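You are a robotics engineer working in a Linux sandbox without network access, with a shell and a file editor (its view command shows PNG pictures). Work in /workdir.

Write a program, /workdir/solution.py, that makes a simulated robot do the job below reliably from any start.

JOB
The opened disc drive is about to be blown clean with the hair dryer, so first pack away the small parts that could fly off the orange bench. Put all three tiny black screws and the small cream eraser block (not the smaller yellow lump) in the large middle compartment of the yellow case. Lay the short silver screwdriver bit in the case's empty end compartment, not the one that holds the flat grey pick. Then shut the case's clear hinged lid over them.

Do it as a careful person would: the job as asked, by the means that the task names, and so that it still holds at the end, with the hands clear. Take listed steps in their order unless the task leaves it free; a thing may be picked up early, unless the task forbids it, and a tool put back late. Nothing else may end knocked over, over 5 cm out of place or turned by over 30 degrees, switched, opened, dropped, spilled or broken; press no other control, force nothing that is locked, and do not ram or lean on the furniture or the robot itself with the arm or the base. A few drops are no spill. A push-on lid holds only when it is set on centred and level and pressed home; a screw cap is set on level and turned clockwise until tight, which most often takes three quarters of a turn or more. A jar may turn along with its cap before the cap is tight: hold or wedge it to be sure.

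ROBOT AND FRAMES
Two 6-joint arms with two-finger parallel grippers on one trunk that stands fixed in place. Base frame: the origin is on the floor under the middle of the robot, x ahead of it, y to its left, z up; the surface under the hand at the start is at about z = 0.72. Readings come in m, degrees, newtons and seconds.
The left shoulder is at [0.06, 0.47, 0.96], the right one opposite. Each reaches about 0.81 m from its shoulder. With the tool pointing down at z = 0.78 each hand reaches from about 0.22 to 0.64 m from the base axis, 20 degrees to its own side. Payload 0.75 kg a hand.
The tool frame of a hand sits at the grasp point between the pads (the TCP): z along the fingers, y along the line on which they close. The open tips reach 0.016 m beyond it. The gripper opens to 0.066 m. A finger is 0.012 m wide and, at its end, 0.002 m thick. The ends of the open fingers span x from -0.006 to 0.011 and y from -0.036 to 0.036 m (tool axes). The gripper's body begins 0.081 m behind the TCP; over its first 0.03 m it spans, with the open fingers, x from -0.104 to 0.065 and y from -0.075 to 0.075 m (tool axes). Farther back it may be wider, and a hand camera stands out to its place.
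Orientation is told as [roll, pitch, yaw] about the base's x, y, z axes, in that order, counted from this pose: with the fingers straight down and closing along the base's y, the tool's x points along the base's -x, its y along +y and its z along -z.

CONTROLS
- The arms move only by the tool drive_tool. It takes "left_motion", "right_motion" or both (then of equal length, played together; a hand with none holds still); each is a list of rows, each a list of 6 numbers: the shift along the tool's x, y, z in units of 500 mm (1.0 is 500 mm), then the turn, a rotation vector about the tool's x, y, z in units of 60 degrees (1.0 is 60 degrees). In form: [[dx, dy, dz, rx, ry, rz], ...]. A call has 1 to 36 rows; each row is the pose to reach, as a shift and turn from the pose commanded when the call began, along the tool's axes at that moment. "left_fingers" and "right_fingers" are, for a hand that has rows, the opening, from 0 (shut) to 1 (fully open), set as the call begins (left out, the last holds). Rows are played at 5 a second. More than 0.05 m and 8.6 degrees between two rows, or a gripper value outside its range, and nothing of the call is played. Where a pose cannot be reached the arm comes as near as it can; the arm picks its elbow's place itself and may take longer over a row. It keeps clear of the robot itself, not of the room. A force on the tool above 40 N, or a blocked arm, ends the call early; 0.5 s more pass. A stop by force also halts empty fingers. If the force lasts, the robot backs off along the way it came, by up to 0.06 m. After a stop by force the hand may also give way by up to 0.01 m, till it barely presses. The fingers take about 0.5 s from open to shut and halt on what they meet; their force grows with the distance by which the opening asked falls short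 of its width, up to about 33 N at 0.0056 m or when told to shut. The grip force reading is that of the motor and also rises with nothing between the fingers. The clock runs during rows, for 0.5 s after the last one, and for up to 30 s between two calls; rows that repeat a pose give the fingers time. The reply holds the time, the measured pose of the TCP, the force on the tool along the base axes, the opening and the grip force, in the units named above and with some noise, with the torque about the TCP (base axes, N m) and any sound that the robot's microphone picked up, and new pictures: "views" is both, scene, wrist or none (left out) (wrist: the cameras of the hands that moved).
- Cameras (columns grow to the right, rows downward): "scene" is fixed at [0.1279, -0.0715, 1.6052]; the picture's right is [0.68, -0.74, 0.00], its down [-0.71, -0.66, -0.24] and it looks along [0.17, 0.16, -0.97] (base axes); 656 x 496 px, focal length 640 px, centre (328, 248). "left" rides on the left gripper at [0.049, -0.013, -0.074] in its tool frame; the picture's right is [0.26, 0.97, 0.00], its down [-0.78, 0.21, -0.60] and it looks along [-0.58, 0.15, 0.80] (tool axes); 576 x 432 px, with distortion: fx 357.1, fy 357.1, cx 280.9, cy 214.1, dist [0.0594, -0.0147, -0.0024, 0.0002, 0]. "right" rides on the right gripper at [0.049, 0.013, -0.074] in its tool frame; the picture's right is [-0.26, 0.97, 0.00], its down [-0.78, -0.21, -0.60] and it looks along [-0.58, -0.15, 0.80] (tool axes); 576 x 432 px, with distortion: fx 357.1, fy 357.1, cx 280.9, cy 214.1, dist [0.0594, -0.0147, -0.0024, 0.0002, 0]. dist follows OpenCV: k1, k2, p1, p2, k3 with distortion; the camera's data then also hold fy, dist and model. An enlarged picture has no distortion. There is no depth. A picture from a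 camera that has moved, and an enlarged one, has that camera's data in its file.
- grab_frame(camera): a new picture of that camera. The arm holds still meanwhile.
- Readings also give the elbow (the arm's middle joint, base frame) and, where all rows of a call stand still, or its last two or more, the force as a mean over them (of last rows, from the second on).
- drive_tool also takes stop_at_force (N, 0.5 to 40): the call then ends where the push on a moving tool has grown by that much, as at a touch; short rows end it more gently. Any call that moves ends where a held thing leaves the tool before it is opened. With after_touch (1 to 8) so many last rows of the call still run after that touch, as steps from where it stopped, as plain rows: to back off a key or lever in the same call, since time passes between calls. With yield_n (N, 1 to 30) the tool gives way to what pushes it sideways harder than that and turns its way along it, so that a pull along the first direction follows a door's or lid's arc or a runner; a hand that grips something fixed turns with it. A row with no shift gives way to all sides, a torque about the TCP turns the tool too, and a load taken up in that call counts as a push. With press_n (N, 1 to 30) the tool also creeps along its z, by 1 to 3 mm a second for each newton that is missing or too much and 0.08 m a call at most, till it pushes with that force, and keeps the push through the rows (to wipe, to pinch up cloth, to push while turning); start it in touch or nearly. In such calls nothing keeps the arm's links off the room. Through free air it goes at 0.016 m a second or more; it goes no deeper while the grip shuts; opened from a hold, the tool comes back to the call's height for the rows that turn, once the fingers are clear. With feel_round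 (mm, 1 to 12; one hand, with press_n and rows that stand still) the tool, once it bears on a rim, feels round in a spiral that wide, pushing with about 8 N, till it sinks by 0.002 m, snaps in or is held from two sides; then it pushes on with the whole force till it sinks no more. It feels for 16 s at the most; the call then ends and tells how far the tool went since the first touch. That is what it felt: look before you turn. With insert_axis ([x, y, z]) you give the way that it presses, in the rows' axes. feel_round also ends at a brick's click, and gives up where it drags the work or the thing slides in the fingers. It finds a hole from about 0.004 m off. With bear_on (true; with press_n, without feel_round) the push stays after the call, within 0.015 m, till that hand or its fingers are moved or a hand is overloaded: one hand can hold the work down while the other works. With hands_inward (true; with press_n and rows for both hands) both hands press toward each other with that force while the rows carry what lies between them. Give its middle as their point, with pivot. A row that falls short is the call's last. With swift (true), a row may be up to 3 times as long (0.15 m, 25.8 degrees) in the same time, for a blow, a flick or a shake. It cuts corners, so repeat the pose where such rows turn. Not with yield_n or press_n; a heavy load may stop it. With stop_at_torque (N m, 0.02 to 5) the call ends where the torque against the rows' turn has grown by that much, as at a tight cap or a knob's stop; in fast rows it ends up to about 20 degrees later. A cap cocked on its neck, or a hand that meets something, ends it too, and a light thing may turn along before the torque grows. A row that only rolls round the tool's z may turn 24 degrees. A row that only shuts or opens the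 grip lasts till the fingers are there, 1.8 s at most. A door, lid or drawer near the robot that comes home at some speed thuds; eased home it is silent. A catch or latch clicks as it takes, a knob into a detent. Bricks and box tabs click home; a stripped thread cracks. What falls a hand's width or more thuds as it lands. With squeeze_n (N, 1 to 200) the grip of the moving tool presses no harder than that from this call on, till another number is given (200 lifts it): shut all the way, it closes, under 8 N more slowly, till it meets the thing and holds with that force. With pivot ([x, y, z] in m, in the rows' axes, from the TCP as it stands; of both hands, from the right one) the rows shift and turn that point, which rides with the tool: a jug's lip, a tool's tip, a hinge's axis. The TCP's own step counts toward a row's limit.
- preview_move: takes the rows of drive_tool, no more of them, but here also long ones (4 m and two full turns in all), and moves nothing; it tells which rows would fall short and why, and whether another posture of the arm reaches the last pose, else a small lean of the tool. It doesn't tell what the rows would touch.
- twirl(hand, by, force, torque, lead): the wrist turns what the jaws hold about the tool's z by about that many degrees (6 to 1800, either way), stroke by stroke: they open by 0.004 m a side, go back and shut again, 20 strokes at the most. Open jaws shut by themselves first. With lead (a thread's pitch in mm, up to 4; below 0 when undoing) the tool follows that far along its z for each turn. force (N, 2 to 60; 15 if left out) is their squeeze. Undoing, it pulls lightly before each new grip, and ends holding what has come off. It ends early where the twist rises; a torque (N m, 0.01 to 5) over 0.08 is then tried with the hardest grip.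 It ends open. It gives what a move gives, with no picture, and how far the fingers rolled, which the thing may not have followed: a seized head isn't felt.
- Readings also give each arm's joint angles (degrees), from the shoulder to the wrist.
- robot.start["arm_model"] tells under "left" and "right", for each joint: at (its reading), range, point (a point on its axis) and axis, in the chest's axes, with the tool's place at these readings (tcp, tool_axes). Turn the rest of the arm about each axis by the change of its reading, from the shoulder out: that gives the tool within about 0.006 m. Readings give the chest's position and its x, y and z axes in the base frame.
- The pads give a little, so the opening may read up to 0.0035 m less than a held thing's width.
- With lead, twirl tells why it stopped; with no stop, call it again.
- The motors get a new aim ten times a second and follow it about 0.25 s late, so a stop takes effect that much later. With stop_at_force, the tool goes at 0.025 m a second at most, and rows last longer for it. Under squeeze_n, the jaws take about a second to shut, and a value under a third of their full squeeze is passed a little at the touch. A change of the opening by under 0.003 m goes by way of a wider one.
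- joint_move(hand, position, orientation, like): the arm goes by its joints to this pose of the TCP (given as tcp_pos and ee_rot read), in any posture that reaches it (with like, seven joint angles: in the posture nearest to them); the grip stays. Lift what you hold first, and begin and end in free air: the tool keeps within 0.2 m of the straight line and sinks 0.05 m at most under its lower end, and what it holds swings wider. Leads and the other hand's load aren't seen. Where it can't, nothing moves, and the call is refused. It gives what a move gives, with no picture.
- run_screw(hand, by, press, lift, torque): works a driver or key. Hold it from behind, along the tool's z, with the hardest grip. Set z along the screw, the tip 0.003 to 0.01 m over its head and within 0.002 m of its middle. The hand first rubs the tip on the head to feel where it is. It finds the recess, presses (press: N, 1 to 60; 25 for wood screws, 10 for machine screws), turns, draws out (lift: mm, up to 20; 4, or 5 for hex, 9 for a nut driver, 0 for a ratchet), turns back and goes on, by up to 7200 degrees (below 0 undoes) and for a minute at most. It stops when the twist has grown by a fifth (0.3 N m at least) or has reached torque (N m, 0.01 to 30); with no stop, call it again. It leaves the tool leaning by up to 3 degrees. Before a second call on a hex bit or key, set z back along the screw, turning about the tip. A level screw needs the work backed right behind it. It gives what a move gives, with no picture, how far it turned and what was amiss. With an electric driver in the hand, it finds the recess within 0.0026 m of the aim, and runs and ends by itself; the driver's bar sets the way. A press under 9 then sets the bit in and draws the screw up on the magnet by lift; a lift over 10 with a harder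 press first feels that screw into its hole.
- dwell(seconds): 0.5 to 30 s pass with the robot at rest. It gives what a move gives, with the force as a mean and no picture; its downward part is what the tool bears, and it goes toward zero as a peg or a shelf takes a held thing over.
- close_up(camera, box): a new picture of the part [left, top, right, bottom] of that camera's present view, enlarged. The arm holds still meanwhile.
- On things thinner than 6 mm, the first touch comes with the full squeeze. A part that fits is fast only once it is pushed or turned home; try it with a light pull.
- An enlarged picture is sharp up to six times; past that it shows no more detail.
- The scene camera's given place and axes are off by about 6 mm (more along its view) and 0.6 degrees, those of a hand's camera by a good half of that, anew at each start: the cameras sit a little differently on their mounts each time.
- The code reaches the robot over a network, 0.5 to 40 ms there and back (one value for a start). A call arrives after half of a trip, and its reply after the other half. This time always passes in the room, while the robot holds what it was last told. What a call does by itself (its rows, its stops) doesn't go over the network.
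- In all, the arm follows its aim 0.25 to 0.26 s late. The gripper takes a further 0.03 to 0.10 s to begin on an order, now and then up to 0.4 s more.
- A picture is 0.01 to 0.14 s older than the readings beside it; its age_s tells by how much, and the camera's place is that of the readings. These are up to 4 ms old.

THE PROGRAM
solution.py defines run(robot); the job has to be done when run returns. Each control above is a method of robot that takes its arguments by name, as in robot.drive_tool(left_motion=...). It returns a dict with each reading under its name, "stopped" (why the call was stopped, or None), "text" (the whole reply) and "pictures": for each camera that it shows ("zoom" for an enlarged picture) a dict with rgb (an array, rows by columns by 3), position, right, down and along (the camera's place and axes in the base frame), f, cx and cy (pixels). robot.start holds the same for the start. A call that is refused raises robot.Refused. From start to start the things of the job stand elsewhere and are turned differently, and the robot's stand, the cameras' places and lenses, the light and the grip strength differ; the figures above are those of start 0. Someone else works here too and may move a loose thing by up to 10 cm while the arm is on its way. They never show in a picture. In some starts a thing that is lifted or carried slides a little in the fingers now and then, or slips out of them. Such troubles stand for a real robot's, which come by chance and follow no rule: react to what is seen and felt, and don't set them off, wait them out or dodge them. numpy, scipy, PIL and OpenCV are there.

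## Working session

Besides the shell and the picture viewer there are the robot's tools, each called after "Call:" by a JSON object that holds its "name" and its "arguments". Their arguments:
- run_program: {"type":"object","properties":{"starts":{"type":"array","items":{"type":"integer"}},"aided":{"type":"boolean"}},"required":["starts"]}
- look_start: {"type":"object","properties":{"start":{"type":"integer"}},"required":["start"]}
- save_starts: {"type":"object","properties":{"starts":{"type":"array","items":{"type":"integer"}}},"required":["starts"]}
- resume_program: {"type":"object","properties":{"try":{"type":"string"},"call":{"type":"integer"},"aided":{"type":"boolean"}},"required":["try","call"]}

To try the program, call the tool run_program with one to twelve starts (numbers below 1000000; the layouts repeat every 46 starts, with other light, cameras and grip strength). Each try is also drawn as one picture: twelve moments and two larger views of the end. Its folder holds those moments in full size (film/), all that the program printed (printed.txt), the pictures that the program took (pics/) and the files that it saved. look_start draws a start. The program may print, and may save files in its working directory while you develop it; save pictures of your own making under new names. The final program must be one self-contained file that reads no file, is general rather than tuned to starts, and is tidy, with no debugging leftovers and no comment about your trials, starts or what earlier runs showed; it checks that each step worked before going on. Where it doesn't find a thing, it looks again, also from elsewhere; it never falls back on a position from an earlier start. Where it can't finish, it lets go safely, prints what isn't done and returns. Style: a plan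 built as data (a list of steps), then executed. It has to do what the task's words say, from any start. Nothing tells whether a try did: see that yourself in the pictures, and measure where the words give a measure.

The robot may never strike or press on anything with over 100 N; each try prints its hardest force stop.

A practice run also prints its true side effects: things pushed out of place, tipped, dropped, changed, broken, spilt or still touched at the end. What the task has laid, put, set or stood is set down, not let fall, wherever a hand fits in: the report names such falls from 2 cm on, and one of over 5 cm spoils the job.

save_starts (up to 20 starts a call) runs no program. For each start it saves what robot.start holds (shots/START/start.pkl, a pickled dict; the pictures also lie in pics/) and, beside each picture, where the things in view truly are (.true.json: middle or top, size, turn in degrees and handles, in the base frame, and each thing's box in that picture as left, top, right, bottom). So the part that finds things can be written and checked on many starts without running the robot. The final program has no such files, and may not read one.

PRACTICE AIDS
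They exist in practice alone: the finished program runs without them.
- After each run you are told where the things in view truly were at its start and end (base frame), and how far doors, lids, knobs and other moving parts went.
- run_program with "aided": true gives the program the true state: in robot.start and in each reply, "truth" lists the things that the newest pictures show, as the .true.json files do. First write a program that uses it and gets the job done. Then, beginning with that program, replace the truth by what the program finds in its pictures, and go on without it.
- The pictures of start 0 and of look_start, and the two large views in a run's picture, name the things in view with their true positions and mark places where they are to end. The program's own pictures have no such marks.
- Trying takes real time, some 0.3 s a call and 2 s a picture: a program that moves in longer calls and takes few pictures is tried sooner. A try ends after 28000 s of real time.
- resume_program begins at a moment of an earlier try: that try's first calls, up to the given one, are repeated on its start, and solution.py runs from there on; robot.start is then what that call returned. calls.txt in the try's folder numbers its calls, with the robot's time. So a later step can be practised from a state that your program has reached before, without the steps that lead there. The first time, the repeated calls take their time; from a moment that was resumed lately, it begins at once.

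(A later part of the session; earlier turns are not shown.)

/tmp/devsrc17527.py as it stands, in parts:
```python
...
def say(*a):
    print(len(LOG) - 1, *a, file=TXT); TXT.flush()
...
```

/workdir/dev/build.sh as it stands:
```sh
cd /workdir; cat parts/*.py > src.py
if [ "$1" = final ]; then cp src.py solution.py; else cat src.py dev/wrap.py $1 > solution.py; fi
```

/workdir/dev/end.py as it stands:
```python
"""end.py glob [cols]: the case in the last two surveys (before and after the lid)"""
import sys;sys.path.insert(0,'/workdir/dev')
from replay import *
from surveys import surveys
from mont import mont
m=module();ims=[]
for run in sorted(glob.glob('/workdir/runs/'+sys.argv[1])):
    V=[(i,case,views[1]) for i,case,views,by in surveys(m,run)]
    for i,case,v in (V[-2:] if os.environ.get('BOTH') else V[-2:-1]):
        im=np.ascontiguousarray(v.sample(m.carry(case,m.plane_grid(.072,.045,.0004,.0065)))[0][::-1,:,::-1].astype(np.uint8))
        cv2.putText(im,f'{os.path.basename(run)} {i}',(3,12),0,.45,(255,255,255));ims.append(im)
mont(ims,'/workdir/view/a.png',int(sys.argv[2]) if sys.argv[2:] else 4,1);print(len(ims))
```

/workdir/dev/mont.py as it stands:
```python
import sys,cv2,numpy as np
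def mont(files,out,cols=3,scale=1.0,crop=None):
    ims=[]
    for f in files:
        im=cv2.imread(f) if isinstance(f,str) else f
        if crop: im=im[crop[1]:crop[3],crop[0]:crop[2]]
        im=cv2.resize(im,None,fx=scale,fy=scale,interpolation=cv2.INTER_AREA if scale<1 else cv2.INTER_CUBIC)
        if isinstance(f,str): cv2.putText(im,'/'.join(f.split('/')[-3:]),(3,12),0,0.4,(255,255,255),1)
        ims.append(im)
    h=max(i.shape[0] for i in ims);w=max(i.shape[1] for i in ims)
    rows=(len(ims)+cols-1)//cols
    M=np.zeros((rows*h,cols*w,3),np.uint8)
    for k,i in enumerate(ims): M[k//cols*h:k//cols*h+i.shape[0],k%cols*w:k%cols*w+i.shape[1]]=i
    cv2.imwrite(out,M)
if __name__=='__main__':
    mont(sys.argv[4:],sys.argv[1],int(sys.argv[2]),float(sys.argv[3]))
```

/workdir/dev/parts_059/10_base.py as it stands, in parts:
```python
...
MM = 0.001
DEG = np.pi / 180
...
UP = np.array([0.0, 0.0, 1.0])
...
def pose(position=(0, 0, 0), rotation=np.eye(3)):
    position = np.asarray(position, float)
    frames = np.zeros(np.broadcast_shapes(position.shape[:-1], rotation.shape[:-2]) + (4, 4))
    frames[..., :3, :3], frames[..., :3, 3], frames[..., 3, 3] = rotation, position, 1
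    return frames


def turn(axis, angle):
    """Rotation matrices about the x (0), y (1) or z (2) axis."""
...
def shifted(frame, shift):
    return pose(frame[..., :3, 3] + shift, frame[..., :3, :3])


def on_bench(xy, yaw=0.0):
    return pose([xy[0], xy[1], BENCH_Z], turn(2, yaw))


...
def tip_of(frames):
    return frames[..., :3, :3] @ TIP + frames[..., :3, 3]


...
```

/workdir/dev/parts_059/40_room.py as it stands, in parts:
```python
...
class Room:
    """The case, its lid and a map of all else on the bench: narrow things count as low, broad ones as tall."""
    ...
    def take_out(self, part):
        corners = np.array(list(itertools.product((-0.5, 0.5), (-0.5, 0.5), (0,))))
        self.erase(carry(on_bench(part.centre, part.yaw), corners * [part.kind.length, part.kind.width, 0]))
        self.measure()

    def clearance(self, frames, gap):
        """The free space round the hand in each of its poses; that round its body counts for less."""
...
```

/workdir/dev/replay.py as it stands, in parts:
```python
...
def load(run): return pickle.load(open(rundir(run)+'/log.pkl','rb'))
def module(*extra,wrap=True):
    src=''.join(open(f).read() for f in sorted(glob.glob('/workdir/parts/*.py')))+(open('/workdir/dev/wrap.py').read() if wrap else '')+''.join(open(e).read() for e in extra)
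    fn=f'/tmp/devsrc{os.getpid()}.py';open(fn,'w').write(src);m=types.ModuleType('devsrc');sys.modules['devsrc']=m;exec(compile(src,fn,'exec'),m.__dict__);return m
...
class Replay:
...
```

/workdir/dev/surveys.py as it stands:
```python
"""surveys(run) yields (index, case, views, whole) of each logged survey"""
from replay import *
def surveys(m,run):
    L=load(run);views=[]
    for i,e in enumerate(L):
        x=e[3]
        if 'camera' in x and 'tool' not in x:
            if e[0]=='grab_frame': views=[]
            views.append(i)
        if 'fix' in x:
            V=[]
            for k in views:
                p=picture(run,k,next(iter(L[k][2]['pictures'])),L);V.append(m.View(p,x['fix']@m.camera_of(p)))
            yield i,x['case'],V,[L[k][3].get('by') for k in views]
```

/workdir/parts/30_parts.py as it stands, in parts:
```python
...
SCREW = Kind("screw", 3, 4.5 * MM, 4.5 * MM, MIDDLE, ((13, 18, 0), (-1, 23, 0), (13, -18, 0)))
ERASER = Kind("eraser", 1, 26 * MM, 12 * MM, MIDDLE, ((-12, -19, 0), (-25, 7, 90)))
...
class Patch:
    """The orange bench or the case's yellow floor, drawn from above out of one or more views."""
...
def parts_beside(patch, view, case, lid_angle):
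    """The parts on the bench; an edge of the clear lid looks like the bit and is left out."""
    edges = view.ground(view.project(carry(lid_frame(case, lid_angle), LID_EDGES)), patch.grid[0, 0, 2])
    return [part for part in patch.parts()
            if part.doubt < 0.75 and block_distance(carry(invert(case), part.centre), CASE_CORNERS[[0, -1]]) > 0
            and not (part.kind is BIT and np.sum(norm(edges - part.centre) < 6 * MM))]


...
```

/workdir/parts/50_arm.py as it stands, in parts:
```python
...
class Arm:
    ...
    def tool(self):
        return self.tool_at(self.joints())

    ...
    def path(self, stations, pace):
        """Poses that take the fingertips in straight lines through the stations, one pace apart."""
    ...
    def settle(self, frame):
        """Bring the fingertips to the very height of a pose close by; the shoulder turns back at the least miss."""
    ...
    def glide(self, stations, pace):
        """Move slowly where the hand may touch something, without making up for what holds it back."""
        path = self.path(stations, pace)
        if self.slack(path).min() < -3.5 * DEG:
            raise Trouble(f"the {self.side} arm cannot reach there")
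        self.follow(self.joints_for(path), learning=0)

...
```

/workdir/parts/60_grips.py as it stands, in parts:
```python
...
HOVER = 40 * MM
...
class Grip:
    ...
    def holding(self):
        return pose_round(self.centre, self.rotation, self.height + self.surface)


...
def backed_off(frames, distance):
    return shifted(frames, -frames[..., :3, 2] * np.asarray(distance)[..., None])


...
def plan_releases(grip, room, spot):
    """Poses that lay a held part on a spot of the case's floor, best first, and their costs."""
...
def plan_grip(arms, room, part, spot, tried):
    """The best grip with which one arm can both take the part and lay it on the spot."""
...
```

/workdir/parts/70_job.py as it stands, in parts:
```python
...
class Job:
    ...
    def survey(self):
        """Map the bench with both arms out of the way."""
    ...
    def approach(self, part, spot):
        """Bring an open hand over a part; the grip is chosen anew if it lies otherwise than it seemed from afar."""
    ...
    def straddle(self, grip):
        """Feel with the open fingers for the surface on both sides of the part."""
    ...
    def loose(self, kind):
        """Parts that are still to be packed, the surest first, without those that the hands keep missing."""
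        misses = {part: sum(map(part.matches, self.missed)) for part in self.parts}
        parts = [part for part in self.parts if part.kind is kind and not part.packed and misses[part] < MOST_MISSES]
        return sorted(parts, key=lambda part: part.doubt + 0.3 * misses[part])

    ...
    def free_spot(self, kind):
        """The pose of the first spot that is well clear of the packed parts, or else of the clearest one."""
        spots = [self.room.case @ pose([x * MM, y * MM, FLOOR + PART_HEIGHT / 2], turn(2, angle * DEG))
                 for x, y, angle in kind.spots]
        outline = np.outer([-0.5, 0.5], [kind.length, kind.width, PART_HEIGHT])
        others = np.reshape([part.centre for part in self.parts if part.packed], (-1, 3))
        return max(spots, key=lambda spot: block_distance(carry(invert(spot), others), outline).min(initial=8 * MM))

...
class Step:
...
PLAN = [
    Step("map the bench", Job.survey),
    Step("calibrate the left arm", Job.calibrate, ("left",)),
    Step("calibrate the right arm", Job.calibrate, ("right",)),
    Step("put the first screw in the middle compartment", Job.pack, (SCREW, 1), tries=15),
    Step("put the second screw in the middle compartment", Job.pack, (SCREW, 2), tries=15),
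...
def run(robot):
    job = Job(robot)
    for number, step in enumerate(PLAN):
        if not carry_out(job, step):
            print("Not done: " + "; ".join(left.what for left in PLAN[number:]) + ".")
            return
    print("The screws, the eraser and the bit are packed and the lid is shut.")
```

```bash
cd /workdir; grep "survey" runs/059_start153/dev.txt | cut -c1-200; python - <<'EOF'
import sys;sys.path.insert(0,'/workdir/dev')
from replay import *
L=load('059_start153')
print([(round(e[1]['left_fingers']*66,2),round(e[2]['left_finger_gap']*1e3,1),e[2]['left_finger_force'],round(e[2]['left_tcp_pos'][2]*1e3-L[165][2]['left_tcp_pos'][2]*1e3,1)) for e in L[165:201] if 'squeeze_n' in e[1]])
EOF
python dev/show.py 059_start153 3 0.6 144 160 217
```

```text
13 survey [495.48  54.66] 45.0 lid 110 s(426,-175|0.21) s(616,-66|0.16) s(340,28|0.23) s(377,57|0.18) s(342,440|0.49) b(448,169|0.02) e(386,212|0.07) e(281,442|0.48)
92 survey [495.5   54.64] 45.0 lid 110 s(426,-175|0.20) s(340,28|0.24) s(377,57|0.18) s(342,440|0.52) b(448,169|0.02) e(386,212|0.07) e(281,443|0.47) s+(10,18|1.16)
141 survey [495.5   54.64] 45.0 lid 110 s(426,-175|0.20) s(340,28|0.24) s(230,39|0.38) s(342,440|0.52) b(448,169|0.02) e(386,212|0.07) e(281,443|0.47) s+(13,-17|1.21) s+(10,18|1.17)
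157 survey [495.49  54.65] 45.0 lid 110 s(426,-175|0.20) s(340,28|0.24) s(342,440|0.48) b(448,169|0.02) e(386,212|0.07) e(281,442|0.48) s+(13,-17|1.23) s+(10,18|1.17)
214 survey [495.5   54.64] 45.0 lid 110 s(426,-175|0.21) s(310,29|0.22) s(342,440|0.53) b(448,169|0.02) e(386,212|0.07) s+(13,-16|1.22) s+(10,18|1.16)
256 survey [495.49  54.67] 45.0 lid 110 s(426,-175|0.19) s(342,440|0.52) b(448,169|0.02) e(386,212|0.07) e(281,442|0.48) s+(13,-17|1.22) s+(10,18|1.18) s+(-1,24|1.18)
286 survey [493.74  52.52] 44.8 lid 110 s(426,-175|0.21) s(342,440|0.48) b(448,169|0.02) e(281,443|0.47) s+(13,-14|1.21) s+(11,18|1.20) s+(-1,24|1.19) e+(-8,-17|1.02)
316 survey [492.1   50.78] 44.8 lid 110 s(426,-175|0.20) s(342,440|0.50) e(281,443|0.46) s+(14,-14|1.23) s+(12,18|1.21) s+(0,23|1.22) e+(-8,-15|1.00) b+(-46,2|1.11)
336 survey [492.09  50.8 ] 44.8 lid 0 s(426,-176|0.20) s(342,440|0.52) e(281,442|0.50) s+(14,-14|1.28)
[(5.5, 4.7, 0.1, 0.0), (4.73, 5.4, 0.1, 0.3), (3.97, 5.0, 0.1, 0.9), (3.2, 4.0, 0.0, 1.1), (2.96, 2.2, 0.0, 0.2), (2.72, 1.8, 0.1, 0.3), (2.48, 3.6, 0.1, 0.8), (2.24, 2.2, 0.0, 1.2), (2.0, 2.2, 0.0, 1.7), (1.96, 2.2, 0.1, 2.6), (1.91, 1.1, 0.1, 2.7)]
3
```

View /workdir/view/a.png

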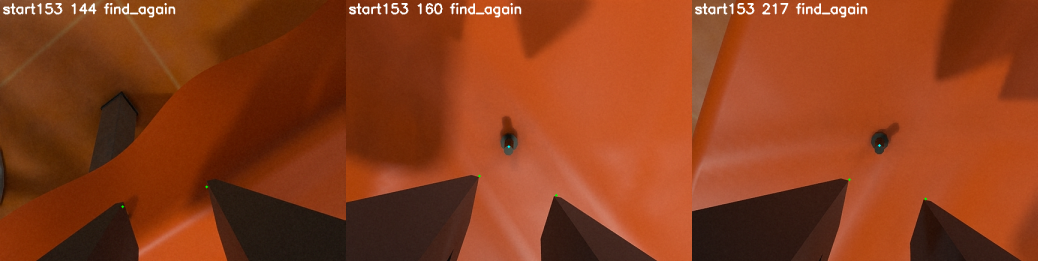

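```bash
cd /workdir; cat > dev/t_plan2.py <<'EOF'
import os;os.environ['OMP_NUM_THREADS']=os.environ['OPENBLAS_NUM_THREADS']='1'
import sys;sys.path.insert(0,'/workdir/dev')
from replay import *
from surveys import surveys
import re,multiprocessing as mp
m=module(wrap=False);MM=m.MM;DEG=m.DEG
def one(run):
    L=load(run);job=m.Job(Replay(run));out=[]
    for e in L:
        if 'errors' in e[3]: job.arms[e[3]['side']].errors=e[3]['errors']
    i,case,V,by=next(surveys(m,run))
    patch=m.Patch(V[3:],m.on_bench(m.WORK_MIDDLE),*m.WORK_HALF,.5*MM);room=m.Room(case,110*DEG,patch,V[0]);parts=m.parts_beside(patch,V[0],case,110*DEG)
    ps=sorted((p for p in parts if p.kind is m.ERASER),key=lambda p:p.doubt)
    if not ps: return run[-3:]+' none'
    room.take_out(ps[0])
    for x,y,a in m.ERASER.spots:
        spot=case@m.pose([x*MM,y*MM,m.FLOOR+m.PART_HEIGHT/2],m.turn(2,a*DEG))
        try:
            g=m.plan_grip(job.arms.values(),room,ps[0],spot,[]);F,c=m.plan_releases(g,room,spot)
            out.append(f"w{g.width/MM:.0f} z{(m.tip_of(F[0])[2]-.72)/MM:.0f} f{room.clearance(F[:1],g.width+m.RELEASE_ROOM)[0]/MM:.1f}")
        except m.Trouble as t: out.append('NO')
    return run[-3:]+' '+'/'.join(out)
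if __name__=='__main__':
    runs=sorted(sum((glob.glob('/workdir/runs/'+a) for a in sys.argv[1:]),[]))
    print('; '.join(mp.Pool(4).map(one,runs)))
EOF
python dev/t_plan2.py '04[56]*' '059*'; cat > dev/g23.py <<'EOF'

object.__setattr__(ERASER, 'spots', ERASER.spots[1:])
def topple(job):
    for part in job.loose(SCREW)[:3]:
        with suppress(Trouble):
            job.tried = []
            grip = job.approach(part, job.free_spot(SCREW)); arm = grip.arm
            job.straddle(grip)
            f = shifted(grip.holding(), UP * 2.8 * MM); arm.settle(f)
            arm.glide([shifted(f, f[:3, 1] * 14 * MM)], 14 * MM)
            arm.glide([backed_off(arm.tool(), HOVER)], 10 * MM)
    job.tried = []
    job.survey(); say('TOPPLED')
PLAN.insert(3, Step('topple', topple))
EOF
bash dev/build.sh dev/g23.py
```

```text
124 w26 z10 f1.4/w26 z12 f1.7; 125 w12 z10 f1.7/w12 z19 f1.5; 126 w12 z8 f2.3/w26 z10 f1.7; 127 w26 z13 f3.1/w26 z12 f1.8; 128 w26 z7 f1.7/w26 z7 f1.5; 129 w12 z8 f1.7/w12 z19 f1.7; 130 w12 z15 f2.9/w12 z20 f1.6; 131 w12 z8 f1.9/w26 z12 f2.4; 132 w26 z19 f1.7/w12 z21 f2.0; 135 w12 z10 f1.3/w12 z19 f1.7; 136 w12 z8 f1.7/w12 z18 f1.8; 137 w12 z11 f1.7/w12 z18 f2.1; 138 w26 z9 f1.9/w26 z12 f1.7; 139 w26 z17 f1.6/w26 z16 f1.8; 140 w26 z9 f1.9/w26 z10 f1.9; 141 w12 z7 f2.1/w26 z5 f2.0; 142 w26 z16 f1.5/w12 z17 f0.4; 143 w26 z10 f2.6/w12 z17 f1.1; 144 w26 z18 f1.5/w26 z18 f1.7; 145 w26 z9 f1.9/w26 z12 f1.7; 146 w26 z17 f1.6/w12 z17 f0.5; 147 w26 z9 f1.9/w26 z10 f1.9; 148 w12 z9 f2.3/w26 z12 f1.7; 149 w26 z16 f1.5/w12 z18 f0.6; 150 w12 z12 f2.1/w12 z20 f1.8; 151 w26 z9 f1.9/w26 z10 f1.5; 152 w26 z9 f1.9/w26 z10 f1.9; 153 w26 z8 f1.9/w26 z7 f1.6; 154 w26 z12 f1.9/w12 z17 f1.1; 155 w26 z13 f1.6/w26 z11 f2.4; 156 w12 z7 f2.1/w26 z5 f1.6; 157 w12 z8 f1.7/w26 z10 f1.9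; 158 w26 z9 f1.9/w26 z10 f1.6; 159 w26 z8 f1.9/w26 z7 f1.6; 160 w12 z8 f1.7/w26 z6 f1.0; 161 w12 z9 f2.3/w26 z10 f1.9
```

Call:
{"name": "run_program", "arguments": {"starts": [129,131,139,142,143,150,154,159], "aided": true}}

```text
start 129: the program ran to its end; ended at 515 s after 362 calls; force stops 0; side effects: none; picture: runs/060_start129/film.png
truly, at the start (base frame, m): screw case middle well top [0.475, -0.072, 0.723], turned -90.0 degrees; laptop screw middle [0.5, -0.314, 0.723], turned 102.0 degrees; eraser middle [0.435, 0.051, 0.723], turned -116.0 degrees; driver bit middle [0.343, 0.081, 0.723], turned -94.0 degrees; screw case near well top [0.433, -0.072, 0.723], turned -90.0 degrees; clear case lid middle [0.48, -0.126, 0.774], turned to 110.0 degrees (shut 0.0, open 180.0); hair dryer cord middle [0.593, -0.253, 0.726]; screw case middle [0.48, -0.07, 0.729], turned -90.0 degrees; prying pick middle [0.524, -0.055, 0.724], turned -90.0 degrees; mains tester middle [0.722, -0.211, 0.727], turned 5.0 degrees; flat screwdriver middle [0.765, -0.221, 0.729], turned 11.0 degrees; near memory clip middle [0.717, -0.038, 0.748], turned to 0.0 degrees (shut 0.0, open 4.0); rosin lump middle [0.692, -0.443, 0.744], turned -90.0 degrees; memory module middle [0.751, -0.03, 0.746], turned -85.0 degrees; opened laptop middle [0.746, -0.019, 0.74], turned -85.0 degrees; solder coil middle [0.721, -0.467, 0.746], turned -90.0 degrees
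truly, at the end (base frame, m): screw case middle well top [0.473, -0.072, 0.723], turned -90.0 degrees; eraser middle [0.454, -0.067, 0.726], turned -91.0 degrees; driver bit middle [0.433, -0.073, 0.726], turned -91.0 degrees; screw case near well top [0.431, -0.072, 0.723], turned -90.0 degrees; clear case lid middle [0.478, -0.071, 0.739], turned to -0.0 degrees (shut 0.0, open 180.0); floor fan vanes middle [0.283, -0.664, 0.99], turned to 0.0 degrees (shut 0.0, open 180.0); network plug middle [0.603, 0.356, 0.724], turned -137.0 degrees; test lead middle [0.607, 0.325, 0.73]; hair dryer cord middle [0.593, -0.253, 0.726]
truly, parts that move: clear case lid turns from 0 (shut) to 180 (open) degrees: 110 at the start, -0 to 110.1 on the way, -0 at the end; near memory clip turns from 0 (shut) to 4 (open) degrees: 0 at the start, 0 to 0 on the way, 0 at the end; black laptop lid turns from 0 (shut) to 125 (open) degrees: -0 at the start, -0 to -0 on the way, -0 at the end; far memory clip turns from 0 (shut) to 4 (open) degrees: 0 at the start, 0 to 0 on the way, 0 at the end; laser sled slides from 0 (shut) to 16 (open) mm: 0 at the start, 0 to 0 on the way, 0 at the end; silver laptop lid turns from 0 (shut) to 130 (open) degrees: -0 at the start, -0 to -0 on the way, -0 at the end; tweezer arm turns from 0 (shut) to 3 (open) degrees: -0 at the start, -0 to -0 on the way, -0 at the end; zero knob turns from -90 (shut) to 90 (open) degrees: -0 at the start, -0 to -0 on the way, -0 at the end
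Could not put the third screw in the middle compartment at this attempt: the screw is not where it was seen.
Could not put the third screw in the middle compartment at this attempt: the right hand has no free way.
Could not put the third screw in the middle compartment at this attempt: the screw is not where it was seen.
The screws, the eraser and the bit are packed and the lid is shut.

start 131: the program ran to its end; ended at 575 s after 381 calls; force stops 1, the hardest at 40 N; side effects: none; picture: runs/060_start131/film.png
truly, at the start (base frame, m): laptop screw middle [0.399, 0.147, 0.723], turned 73.0 degrees; screw case middle well top [0.493, -0.033, 0.723], turned -45.0 degrees; eraser middle [0.332, 0.103, 0.723], turned -135.0 degrees; driver bit middle [0.338, -0.061, 0.723], turned -95.0 degrees; screw case near well top [0.463, -0.062, 0.723], turned -45.0 degrees; clear case lid middle [0.535, -0.068, 0.774], turned to 110.0 degrees (shut 0.0, open 180.0); screw case middle [0.495, -0.028, 0.729], turned -45.0 degrees; red meter plug middle [0.343, 0.366, 0.758], turned -57.0 degrees; prying pick middle [0.515, 0.013, 0.724], turned -45.0 degrees; test lead middle [0.305, 0.341, 0.73]; zero knob middle [0.386, 0.398, 0.755], turned to -0.0 degrees (shut -90.0, open 90.0); laser sled middle [0.6, 0.298, 0.76], slid to 0.0 (shut 0.0, open 0.016); near memory clip middle [0.64, 0.162, 0.748], turned to 0.0 degrees (shut 0.0, open 4.0); range dial middle [0.343, 0.417, 0.756], turned to -0.0 degrees (shut 0.0, open 330.0); drive spindle middle [0.638, 0.289, 0.76], turned to -0.0 degrees (shut 0.0, open 360.0); disc tray middle [0.628, 0.304, 0.756], slid to 0.0 (shut 0.0, open 0.095)
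truly, at the end (base frame, m): laptop screw middle [0.492, -0.005, 0.725], turned -108.0 degrees; screw case middle well top [0.489, -0.028, 0.723], turned -43.0 degrees; eraser middle [0.47, -0.038, 0.726], turned -41.0 degrees; driver bit middle [0.459, -0.056, 0.726], turned 138.0 degrees; screw case near well top [0.46, -0.058, 0.723], turned -43.0 degrees; clear case lid middle [0.491, -0.023, 0.739], turned to -0.0 degrees (shut 0.0, open 180.0); range dial middle [0.343, 0.417, 0.756], turned to -0.0 degrees (shut 0.0, open 330.0); red meter plug middle [0.343, 0.366, 0.758], turned -57.0 degrees; test lead middle [0.349, 0.439, 0.748]; zero knob middle [0.386, 0.398, 0.755], turned to -0.0 degrees (shut -90.0, open 90.0); multimeter middle [0.375, 0.436, 0.737], turned -57.0 degrees; test lead middle [0.305, 0.341, 0.73]; network plug middle [0.28, 0.36, 0.724], turned -92.0 degrees; white network cable middle [0.223, 0.481, 0.736]; white usb lead middle [0.227, 0.481, 0.734]; phone plug middle [0.317, 0.494, 0.723], turned -40.0 degrees
truly, parts that move: clear case lid turns from 0 (shut) to 180 (open) degrees: 110 at the start, -0 to 110.4 on the way, -0 at the end; zero knob turns from -90 (shut) to 90 (open) degrees: -0 at the start, -0 to -0 on the way, -0 at the end; laser sled slides from 0 (shut) to 16 (open) mm: 0 at the start, 0 to 0 on the way, 0 at the end; near memory clip turns from 0 (shut) to 4 (open) degrees: 0 at the start, 0 to 0 on the way, 0 at the end; range dial turns from 0 (shut) to 330 (open) degrees: -0 at the start, -0 to -0 on the way, -0 at the end; drive spindle turns from 0 (shut) to 360 (open) degrees: -0 at the start, -0 to -0 on the way, -0 at the end; disc tray slides from 0 (shut) to 95 (open) mm: 0 at the start, 0 to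 0 on the way, 0 at the end; black laptop lid turns from 0 (shut) to 125 (open) degrees: -0 at the start, -0 to -0 on the way, -0 at the end
Could not put the first screw in the middle compartment at this attempt: the left arm stopped: stopped in row 2 (left hand): the force on the tool passed its limit at 40 N (the readings are from after the stop); the commanded pose is now the measured one.
Could not put the eraser in the middle compartment at this attempt: the eraser is not properly in the fingers.
The screws, the eraser and the bit are packed and the lid is shut.

start 139: the program ran to its end; ended at 498 s after 336 calls; force stops 0; side effects: none; picture: runs/060_start139/film.png
truly, at the start (base frame, m): screw case middle well top [0.475, -0.072, 0.723], turned -90.0 degrees; laptop screw middle [0.474, -0.009, 0.723], turned 175.0 degrees; eraser middle [0.549, 0.126, 0.723], turned -89.0 degrees; driver bit middle [0.369, -0.043, 0.723], turned -61.0 degrees; screw case near well top [0.433, -0.072, 0.723], turned -90.0 degrees; clear case lid middle [0.48, -0.126, 0.774], turned to 110.0 degrees (shut 0.0, open 180.0); screw case middle [0.48, -0.07, 0.729], turned -90.0 degrees; prying pick middle [0.524, -0.055, 0.724], turned -90.0 degrees; test lead middle [0.607, 0.325, 0.73]; red meter plug middle [0.651, 0.316, 0.758], turned -102.0 degrees; network plug middle [0.603, 0.356, 0.724], turned -137.0 degrees; near memory clip middle [0.717, -0.038, 0.748], turned to 0.0 degrees (shut 0.0, open 4.0); zero knob middle [0.704, 0.308, 0.755], turned to -0.0 degrees (shut -90.0, open 90.0); hair dryer cord middle [0.593, -0.253, 0.726]; range dial middle [0.687, 0.352, 0.756], turned to -0.0 degrees (shut 0.0, open 330.0); memory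 module middle [0.751, -0.03, 0.746], turned -85.0 degrees
truly, at the end (base frame, m): screw case middle well top [0.469, -0.07, 0.723], turned -90.0 degrees; laptop screw middle [0.489, -0.05, 0.726], turned 121.0 degrees; eraser middle [0.45, -0.064, 0.726], turned -91.0 degrees; driver bit middle [0.42, -0.07, 0.726], turned -90.0 degrees; screw case near well top [0.428, -0.07, 0.723], turned -90.0 degrees; clear case lid middle [0.474, -0.07, 0.739], turned to -0.0 degrees (shut 0.0, open 180.0); floor fan vanes middle [0.284, -0.664, 0.99], turned to 0.0 degrees (shut 0.0, open 180.0); network plug middle [0.603, 0.356, 0.724], turned -137.0 degrees; test lead middle [0.607, 0.325, 0.73]; hair dryer cord middle [0.593, -0.253, 0.726]; phone plug middle [0.62, 0.518, 0.726], turned 98.0 degrees; red meter plug middle [0.651, 0.316, 0.758], turned -102.0 degrees
truly, parts that move: clear case lid turns from 0 (shut) to 180 (open) degrees: 110 at the start, -0 to 110.1 on the way, -0 at the end; near memory clip turns from 0 (shut) to 4 (open) degrees: 0 at the start, 0 to 0 on the way, 0 at the end; zero knob turns from -90 (shut) to 90 (open) degrees: -0 at the start, -0 to -0 on the way, -0 at the end; range dial turns from 0 (shut) to 330 (open) degrees: -0 at the start, -0 to -0 on the way, -0 at the end; black laptop lid turns from 0 (shut) to 125 (open) degrees: -0 at the start, -0 to -0 on the way, -0 at the end; laser sled slides from 0 (shut) to 16 (open) mm: 0 at the start, 0 to 0 on the way, 0 at the end; far memory clip turns from 0 (shut) to 4 (open) degrees: 0 at the start, 0 to 0 on the way, 0 at the end; drive spindle turns from 0 (shut) to 360 (open) degrees: -0 at the start, -0 to -0 on the way, -0 at the end
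The screws, the eraser and the bit are packed and the lid is shut.

start 142: the program ran to its end; ended at 470 s after 323 calls; force stops 0; side effects: none; picture: runs/060_start142/film.png
truly, at the start (base frame, m): laptop screw middle [0.413, 0.194, 0.723], turned 124.0 degrees; screw case middle well top [0.475, -0.072, 0.723], turned -90.0 degrees; laptop screw middle [0.441, -0.003, 0.723], turned -63.0 degrees; laptop screw middle [0.377, -0.168, 0.723], turned -155.0 degrees; eraser middle [0.486, 0.129, 0.723], turned -120.0 degrees; driver bit middle [0.383, 0.098, 0.723], turned -8.0 degrees; screw case near well top [0.433, -0.072, 0.723], turned -90.0 degrees; clear case lid middle [0.48, -0.126, 0.774], turned to 110.0 degrees (shut 0.0, open 180.0); screw case middle [0.48, -0.07, 0.729], turned -90.0 degrees; prying pick middle [0.524, -0.055, 0.724], turned -90.0 degrees; hair dryer cord middle [0.593, -0.253, 0.726]; test lead middle [0.607, 0.325, 0.73]; red meter plug middle [0.651, 0.316, 0.758], turned -102.0 degrees; network plug middle [0.603, 0.356, 0.724], turned -137.0 degrees; zero knob middle [0.704, 0.308, 0.755], turned to -0.0 degrees (shut -90.0, open 90.0); range dial middle [0.687, 0.352, 0.756], turned to -0.0 degrees (shut 0.0, open 330.0)
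truly, at the end (base frame, m): laptop screw middle [0.479, -0.052, 0.726], turned -160.0 degrees; screw case middle well top [0.474, -0.07, 0.723], turned -89.0 degrees; laptop screw middle [0.498, -0.1, 0.725], turned -165.0 degrees; eraser middle [0.454, -0.062, 0.726], turned -95.0 degrees; driver bit middle [0.435, -0.071, 0.726], turned 88.0 degrees; screw case near well top [0.433, -0.071, 0.723], turned -89.0 degrees; clear case lid middle [0.479, -0.07, 0.739], turned to -0.0 degrees (shut 0.0, open 180.0); floor fan vanes middle [0.283, -0.664, 0.99], turned to 0.0 degrees (shut 0.0, open 180.0); network plug middle [0.603, 0.356, 0.724], turned -137.0 degrees; hair dryer cord middle [0.593, -0.253, 0.726]; test lead middle [0.607, 0.325, 0.73]; red meter plug middle [0.651, 0.316, 0.758], turned -102.0 degrees
truly, parts that move: clear case lid turns from 0 (shut) to 180 (open) degrees: 110 at the start, -0 to 110.1 on the way, -0 at the end; zero knob turns from -90 (shut) to 90 (open) degrees: -0 at the start, -0 to -0 on the way, -0 at the end; range dial turns from 0 (shut) to 330 (open) degrees: -0 at the start, -0 to -0 on the way, -0 at the end; black laptop lid turns from 0 (shut) to 125 (open) degrees: -0 at the start, -0 to -0 on the way, -0 at the end; far memory clip turns from 0 (shut) to 4 (open) degrees: 0 at the start, 0 to 0 on the way, 0 at the end; laser sled slides from 0 (shut) to 16 (open) mm: 0 at the start, 0 to 0 on the way, 0 at the end; floor fan vanes turns from 0 (shut) to 180 (open) degrees: 0 at the start, 0 to 0 on the way, 0 at the end
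Could not put the third screw in the middle compartment at this attempt: the screw is not properly in the fingers.
The screws, the eraser and the bit are packed and the lid is shut.

start 143: the program ran to its end; ended at 440 s after 287 calls; force stops 0; side effects: none; picture: runs/060_start143/film.png
truly, at the start (base frame, m): laptop screw middle [0.453, 0.063, 0.723], turned 111.0 degrees; screw case middle well top [0.492, -0.033, 0.723], turned -45.0 degrees; laptop screw middle [0.399, 0.065, 0.723], turned 38.0 degrees; eraser middle [0.447, 0.091, 0.723], turned -136.0 degrees; driver bit middle [0.339, -0.122, 0.723], turned -91.0 degrees; screw case near well top [0.463, -0.062, 0.723], turned -45.0 degrees; clear case lid middle [0.535, -0.068, 0.774], turned to 110.0 degrees (shut 0.0, open 180.0); prying pick middle [0.515, 0.013, 0.724], turned -45.0 degrees; screw case middle [0.495, -0.028, 0.729], turned -45.0 degrees; red meter plug middle [0.343, 0.366, 0.758], turned -57.0 degrees; test lead middle [0.306, 0.341, 0.73]; near memory clip middle [0.64, 0.162, 0.748], turned to 0.0 degrees (shut 0.0, open 4.0); laser sled middle [0.601, 0.297, 0.76], slid to 0.0 (shut 0.0, open 0.016); zero knob middle [0.386, 0.398, 0.755], turned to -0.0 degrees (shut -90.0, open 90.0); memory module middle [0.659, 0.192, 0.746], turned -40.0 degrees; opened laptop middle [0.647, 0.196, 0.74], turned -40.0 degrees
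truly, at the end (base frame, m): laptop screw middle [0.49, -0.032, 0.725], turned -21.0 degrees; screw case middle well top [0.491, -0.034, 0.723], turned -45.0 degrees; laptop screw middle [0.492, -0.005, 0.726], turned 78.0 degrees; eraser middle [0.473, -0.043, 0.726], turned 141.0 degrees; driver bit middle [0.461, -0.063, 0.726], turned -40.0 degrees; screw case near well top [0.461, -0.063, 0.723], turned -45.0 degrees; clear case lid middle [0.494, -0.03, 0.739], turned to -0.0 degrees (shut 0.0, open 180.0); range dial middle [0.343, 0.417, 0.756], turned to -0.0 degrees (shut 0.0, open 330.0); red meter plug middle [0.343, 0.366, 0.758], turned -57.0 degrees; test lead middle [0.349, 0.439, 0.748]; zero knob middle [0.386, 0.398, 0.755], turned to -0.0 degrees (shut -90.0, open 90.0); network plug middle [0.28, 0.36, 0.724], turned -92.0 degrees; test lead middle [0.306, 0.341, 0.73]; multimeter middle [0.375, 0.435, 0.737], turned -57.0 degrees; white network cable middle [0.223, 0.481, 0.736]; white usb lead middle [0.227, 0.481, 0.734]
truly, parts that move: clear case lid turns from 0 (shut) to 180 (open) degrees: 110 at the start, -0 to 110.1 on the way, -0 at the end; near memory clip turns from 0 (shut) to 4 (open) degrees: 0 at the start, 0 to 0 on the way, 0 at the end; laser sled slides from 0 (shut) to 16 (open) mm: 0 at the start, 0 to 0 on the way, 0 at the end; zero knob turns from -90 (shut) to 90 (open) degrees: -0 at the start, -0 to -0 on the way, -0 at the end; range dial turns from 0 (shut) to 330 (open) degrees: -0 at the start, -0 to -0 on the way, -0 at the end; black laptop lid turns from 0 (shut) to 125 (open) degrees: -0 at the start, -0 to -0 on the way, -0 at the end; far memory clip turns from 0 (shut) to 4 (open) degrees: 0 at the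 start, 0 to 0 on the way, 0 at the end
The screws, the eraser and the bit are packed and the lid is shut.

start 150: the program ran to its end; ended at 500 s after 346 calls; force stops 0; side effects: none; picture: runs/060_start150/film.png
truly, at the start (base frame, m): laptop screw middle [0.525, 0.147, 0.723], turned 147.0 degrees; screw case middle well top [0.475, -0.072, 0.723], turned -90.0 degrees; laptop screw middle [0.428, -0.165, 0.723], turned -5.0 degrees; eraser middle [0.508, 0.038, 0.723], turned 65.0 degrees; driver bit middle [0.426, -0.01, 0.723], turned 175.0 degrees; screw case near well top [0.433, -0.072, 0.723], turned -90.0 degrees; clear case lid middle [0.48, -0.126, 0.774], turned to 110.0 degrees (shut 0.0, open 180.0); screw case middle [0.48, -0.07, 0.729], turned -90.0 degrees; prying pick middle [0.524, -0.055, 0.724], turned -90.0 degrees; hair dryer cord middle [0.593, -0.253, 0.726]; test lead middle [0.607, 0.325, 0.73]; red meter plug middle [0.651, 0.316, 0.758], turned -102.0 degrees; network plug middle [0.603, 0.356, 0.724], turned -137.0 degrees; mains tester middle [0.723, -0.211, 0.727], turned 5.0 degrees; flat screwdriver middle [0.765, -0.221, 0.729], turned 12.0 degrees; near memory clip middle [0.717, -0.038, 0.748], turned to 0.0 degrees (shut 0.0, open 4.0)
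truly, at the end (base frame, m): laptop screw middle [0.497, -0.058, 0.725], turned -10.0 degrees; screw case middle well top [0.474, -0.071, 0.723], turned -90.0 degrees; eraser middle [0.455, -0.063, 0.726], turned 87.0 degrees; driver bit middle [0.434, -0.072, 0.726], turned -90.0 degrees; screw case near well top [0.432, -0.071, 0.723], turned -90.0 degrees; clear case lid middle [0.479, -0.071, 0.739], turned to -0.0 degrees (shut 0.0, open 180.0); floor fan vanes middle [0.284, -0.664, 0.99], turned to 0.0 degrees (shut 0.0, open 180.0); network plug middle [0.603, 0.356, 0.724], turned -137.0 degrees; test lead middle [0.607, 0.325, 0.73]; hair dryer cord middle [0.593, -0.253, 0.726]; phone plug middle [0.62, 0.518, 0.726], turned 98.0 degrees; red meter plug middle [0.651, 0.316, 0.758], turned -102.0 degrees; black meter plug middle [0.668, 0.396, 0.758], turned -102.0 degrees; white network cable middle [0.647, 0.482, 0.736]
truly, parts that move: clear case lid turns from 0 (shut) to 180 (open) degrees: 110 at the start, -0 to 110.1 on the way, -0 at the end; near memory clip turns from 0 (shut) to 4 (open) degrees: 0 at the start, 0 to 0 on the way, 0 at the end; black laptop lid turns from 0 (shut) to 125 (open) degrees: -0 at the start, -0 to -0 on the way, -0 at the end; far memory clip turns from 0 (shut) to 4 (open) degrees: 0 at the start, 0 to 0 on the way, 0 at the end; laser sled slides from 0 (shut) to 16 (open) mm: 0 at the start, 0 to 0 on the way, 0 at the end; zero knob turns from -90 (shut) to 90 (open) degrees: -0 at the start, -0 to -0 on the way, -0 at the end; range dial turns from 0 (shut) to 330 (open) degrees: -0 at the start, -0 to -0 on the way, -0 at the end; floor fan vanes turns from 0 (shut) to 180 (open) degrees: 0 at the start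, 0 to 0 on the way, 0 at the end
Could not put the first screw in the middle compartment at this attempt: the screw is not properly in the fingers.
The screws, the eraser and the bit are packed and the lid is shut.

start 154: the program ran to its end; ended at 460 s after 315 calls; force stops 0; side effects: none; picture: runs/060_start154/film.png
truly, at the start (base frame, m): screw case middle well top [0.492, -0.033, 0.723], turned -45.0 degrees; laptop screw middle [0.429, 0.122, 0.723], turned 10.0 degrees; laptop screw middle [0.441, -0.098, 0.723], turned -122.0 degrees; eraser middle [0.363, 0.14, 0.723], turned -157.0 degrees; driver bit middle [0.293, 0.023, 0.723], turned 74.0 degrees; screw case near well top [0.463, -0.062, 0.723], turned -45.0 degrees; clear case lid middle [0.535, -0.068, 0.774], turned to 110.0 degrees (shut 0.0, open 180.0); screw case middle [0.495, -0.028, 0.729], turned -45.0 degrees; prying pick middle [0.515, 0.013, 0.724], turned -45.0 degrees; test lead middle [0.306, 0.341, 0.73]; near memory clip middle [0.64, 0.162, 0.748], turned to 0.0 degrees (shut 0.0, open 4.0); laser sled middle [0.601, 0.297, 0.76], slid to 0.0 (shut 0.0, open 0.016); network plug middle [0.28, 0.36, 0.724], turned -92.0 degrees; memory module middle [0.659, 0.192, 0.746], turned -40.0 degrees; opened laptop middle [0.647, 0.196, 0.74], turned -40.0 degrees; range dial middle [0.343, 0.417, 0.756], turned to -0.0 degrees (shut 0.0, open 330.0)
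truly, at the end (base frame, m): screw case middle well top [0.492, -0.033, 0.723], turned -45.0 degrees; laptop screw middle [0.494, -0.01, 0.726], turned -30.0 degrees; eraser middle [0.473, -0.044, 0.726], turned 138.0 degrees; driver bit middle [0.467, -0.063, 0.726], turned 135.0 degrees; screw case near well top [0.463, -0.063, 0.723], turned -45.0 degrees; clear case lid middle [0.495, -0.029, 0.739], turned to -0.0 degrees (shut 0.0, open 180.0); range dial middle [0.343, 0.417, 0.756], turned to -0.0 degrees (shut 0.0, open 330.0); test lead middle [0.349, 0.439, 0.748]; zero knob middle [0.386, 0.398, 0.755], turned to -0.0 degrees (shut -90.0, open 90.0); network plug middle [0.28, 0.36, 0.724], turned -92.0 degrees; test lead middle [0.306, 0.341, 0.73]; white network cable middle [0.223, 0.481, 0.736]; white usb lead middle [0.227, 0.481, 0.734]; multimeter middle [0.375, 0.435, 0.737], turned -57.0 degrees; usb plug middle [0.226, 0.497, 0.731], turned 133.0 degrees; phone plug middle [0.317, 0.494, 0.723], turned -40.0 degrees
truly, parts that move: clear case lid turns from 0 (shut) to 180 (open) degrees: 110 at the start, -0 to 110.1 on the way, -0 at the end; near memory clip turns from 0 (shut) to 4 (open) degrees: 0 at the start, 0 to 0 on the way, 0 at the end; laser sled slides from 0 (shut) to 16 (open) mm: 0 at the start, 0 to 0 on the way, 0 at the end; range dial turns from 0 (shut) to 330 (open) degrees: -0 at the start, -0 to -0 on the way, -0 at the end; zero knob turns from -90 (shut) to 90 (open) degrees: -0 at the start, -0 to -0 on the way, -0 at the end; black laptop lid turns from 0 (shut) to 125 (open) degrees: -0 at the start, -0 to -0 on the way, -0 at the end; far memory clip turns from 0 (shut) to 4 (open) degrees: 0 at the start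, 0 to 0 on the way, 0 at the end; drive spindle turns from 0 (shut) to 360 (open) degrees: -0 at the start, -0 to -0 on the way, -0 at the end
The screws, the eraser and the bit are packed and the lid is shut.

start 159: the program ran to its end; ended at 461 s after 324 calls; force stops 0; side effects: none; picture: runs/060_start159/film.png
truly, at the start (base frame, m): screw case middle well top [0.457, 0.003, 0.723], turned -45.0 degrees; laptop screw middle [0.428, -0.208, 0.723], turned 29.0 degrees; eraser middle [0.305, 0.161, 0.723], turned -1.0 degrees; driver bit middle [0.284, -0.056, 0.723], turned 105.0 degrees; screw case near well top [0.428, -0.027, 0.723], turned -45.0 degrees; clear case lid middle [0.499, -0.032, 0.774], turned to 110.0 degrees (shut 0.0, open 180.0); prying pick middle [0.48, 0.049, 0.724], turned -45.0 degrees; screw case middle [0.46, 0.007, 0.729], turned -45.0 degrees; near memory clip middle [0.604, 0.198, 0.748], turned to 0.0 degrees (shut 0.0, open 4.0); laser sled middle [0.565, 0.333, 0.76], slid to 0.0 (shut 0.0, open 0.016); memory module middle [0.623, 0.227, 0.746], turned -40.0 degrees; red meter plug middle [0.307, 0.401, 0.758], turned -57.0 degrees; opened laptop middle [0.612, 0.231, 0.74], turned -40.0 degrees; black laptop lid middle [0.611, 0.23, 0.723], turned to -0.0 degrees (shut 0.0, open 125.0); drive spindle middle [0.602, 0.324, 0.76], turned to -0.0 degrees (shut 0.0, open 360.0); test lead middle [0.27, 0.377, 0.73]
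truly, at the end (base frame, m): screw case middle well top [0.456, 0.003, 0.723], turned -45.0 degrees; eraser middle [0.441, -0.005, 0.726], turned 136.0 degrees; driver bit middle [0.424, -0.029, 0.726], turned 136.0 degrees; screw case near well top [0.427, -0.026, 0.723], turned -45.0 degrees; clear case lid middle [0.459, 0.007, 0.739], turned to -0.0 degrees (shut 0.0, open 180.0); red meter plug middle [0.307, 0.401, 0.758], turned -57.0 degrees; range dial middle [0.307, 0.452, 0.756], turned to -0.0 degrees (shut 0.0, open 330.0); black meter plug middle [0.263, 0.47, 0.758], turned -57.0 degrees; zero knob middle [0.351, 0.433, 0.755], turned to -0.0 degrees (shut -90.0, open 90.0); test lead middle [0.313, 0.475, 0.748]; test lead middle [0.27, 0.377, 0.73]; network plug middle [0.245, 0.395, 0.724], turned -92.0 degrees; multimeter middle [0.339, 0.471, 0.737], turned -57.0 degrees; white usb lead middle [0.192, 0.516, 0.734]; phone plug middle [0.282, 0.529, 0.723], turned -40.0 degrees; white network cable middle [0.187, 0.516, 0.736]
truly, parts that move: clear case lid turns from 0 (shut) to 180 (open) degrees: 110 at the start, -0 to 110.1 on the way, -0 at the end; near memory clip turns from 0 (shut) to 4 (open) degrees: 0 at the start, 0 to 0 on the way, 0 at the end; laser sled slides from 0 (shut) to 16 (open) mm: 0 at the start, 0 to 0 on the way, 0 at the end; black laptop lid turns from 0 (shut) to 125 (open) degrees: -0 at the start, -0 to -0 on the way, -0 at the end; drive spindle turns from 0 (shut) to 360 (open) degrees: -0 at the start, -0 to -0 on the way, -0 at the end; range dial turns from 0 (shut) to 330 (open) degrees: -0 at the start, -0 to -0 on the way, -0 at the end; zero knob turns from -90 (shut) to 90 (open) degrees: -0 at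 the start, -0 to -0 on the way, -0 at the end; far memory clip turns from 0 (shut) to 4 (open) degrees: 0 at the start, 0 to 0 on the way, 0 at the end
The screws, the eraser and the bit are packed and the lid is shut.
```

```bash
cd /workdir; python dev/end.py '060*' 4; for s in 129 131 142 150; do echo == $s; sed -n '/TOPPLED/,$p' runs/060_start$s/dev.txt | grep -B4 -A1 TROUBLE | cut -c1-170; done; for d in runs/060*; do sed -n '/TOPPLED/,$p' $d/dev.txt | grep "seen screw" | grep -vc " up "; done | xargs
```

```text
8
== 129
180   glide [-1.13 20.43 18.53] err [ 1.37 -1.2   1.76]
182   glide [-1.13 20.43 32.  ] err [ 1.13  0.18 -1.96]
195 survey [492.4  -69.33] 0.0 lid 111 s(670,-212|0.37) b(484,-447|0.37) b(535,-447|0.36) e(447,52|0.05) b(355,82|0.02) s+(4,-7|1.25) s+(15,20|1.26)
195 grip screw [ 670.01 -212.64] right [225.  25.   0.] t 0.6
198 TROUBLE the screw is not where it was seen
211 survey [492.41 -69.34] 0.0 lid 111 s(670,-212|0.37) b(484,-447|0.37) b(535,-447|0.36) e(447,52|0.05) b(355,82|0.02) s+(4,-7|1.25) s+(15,19|1.26)
211 grip screw [ 670.  -212.5] right [210. -25.   0.] t 0.6
214   seen screw [-7.21 -3.32] -60.0  0.75
214 grip screw [ 662.79 -215.82] right [45. 40.  0.] t 0.5
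214 TROUBLE the right hand has no free way
227 survey [492.39 -69.34] 0.0 lid 111 s(670,-212|0.37) b(484,-447|0.37) b(535,-447|0.36) e(447,52|0.05) b(355,82|0.02) s+(4,-7|1.25) s+(15,20|1.26)
227 grip screw [ 670.  -212.5] right [210. -25.   0.] t 0.5
230   seen screw [-7.46 -3.11] -60.0  0.78
230 grip screw [ 662.54 -215.61] right [270. -20.   0.] t 0.6
234 TROUBLE the screw is not where it was seen
247 survey [492.4  -69.37] 0.0 lid 111 s(670,-212|0.37) b(535,-447|0.36) e(447,52|0.05) b(355,82|0.02) s+(4,-7|1.25) s+(15,20|1.26)
== 131
114 grip screw [386.64 147.26] left [180.   0.   0.] t 0.8
118   seen screw [-1.1  -0.85] -10.0  0.9
122   touch [-0.41  0.19  0.57]
123    !! stopped in row 2 (left hand): the force on the tool passed its limit at 40 N (the readings are from after the stop); the commanded pose is now the measured one 
123 TROUBLE the left arm stopped: stopped in row 2 (left hand): the force on the tool passed its limit at 40 N (the readings are from after the stop); the commanded pose 
138 survey [478.91 -32.6 ] 45.0 lid 111 s(669,-192|0.24) s(706,-8|0.32) s(314,19|0.24) s(389,144|0.22) s(718,316|0.47) b(320,-64|0.02) e(314,98|0.04)
--
276 survey [474.89 -28.44] 46.2 lid 111 s(706,-8|0.32) s(681,1|0.56) s(718,316|0.46) b(320,-64|0.02) e(314,98|0.04) s+(0,-5|1.21) s+(14,12|1.29) s+(-10,20|1.24)
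276 grip eraser [314.38  98.88] right [ 90. -10. -15.] t 3.7
279   seen eraser [-0.25 -0.05] 0.0  
283   touch [1.06 0.57 1.44]
285 TROUBLE the eraser is not properly in the fingers
300 survey [474.9  -28.44] 46.2 lid 111 s(706,-8|0.32) s(681,1|0.56) s(718,316|0.47) b(320,-64|0.02) e(320,110|0.04) s+(0,-5|1.21) s+(13,12|1.30) s+(-10,20|1.25)
== 142
190 grip screw [436.45  -2.82] right [180.   0.   5.] t 1.0
194   seen screw [ 0.35 -0.64] 0.0  0.89
198   touch [1.08 0.82 0.92]
199    !! None ['heard: thud']
200 TROUBLE the screw is not properly in the fingers
213 survey [478.46 -72.31] -0.6 lid 110 s(312,108|0.21) b(383,96|0.02) e(502,224|0.08) s+(0,17|1.25) s+(20,20|1.23) s?(-54,28|1.26)
== 150
108   seen screw [ 1.59 -0.85] 4.1  0.84
108 grip screw [ 426.96 -170.39] right [ 30. -10.   0.] t 0.7
112   seen screw [-0.27  0.46] 10.0  0.85
116   touch [-0.72 -0.94  0.69]
118 TROUBLE the screw is not properly in the fingers
132 survey [481.68 -72.85] 0.7 lid 110 s(425,-179|0.23) s(312,136|0.23) s(527,150|0.22) b(427,-13|0.02) e(508,35|0.06)
6 6 2 4 2 6 2 2
```

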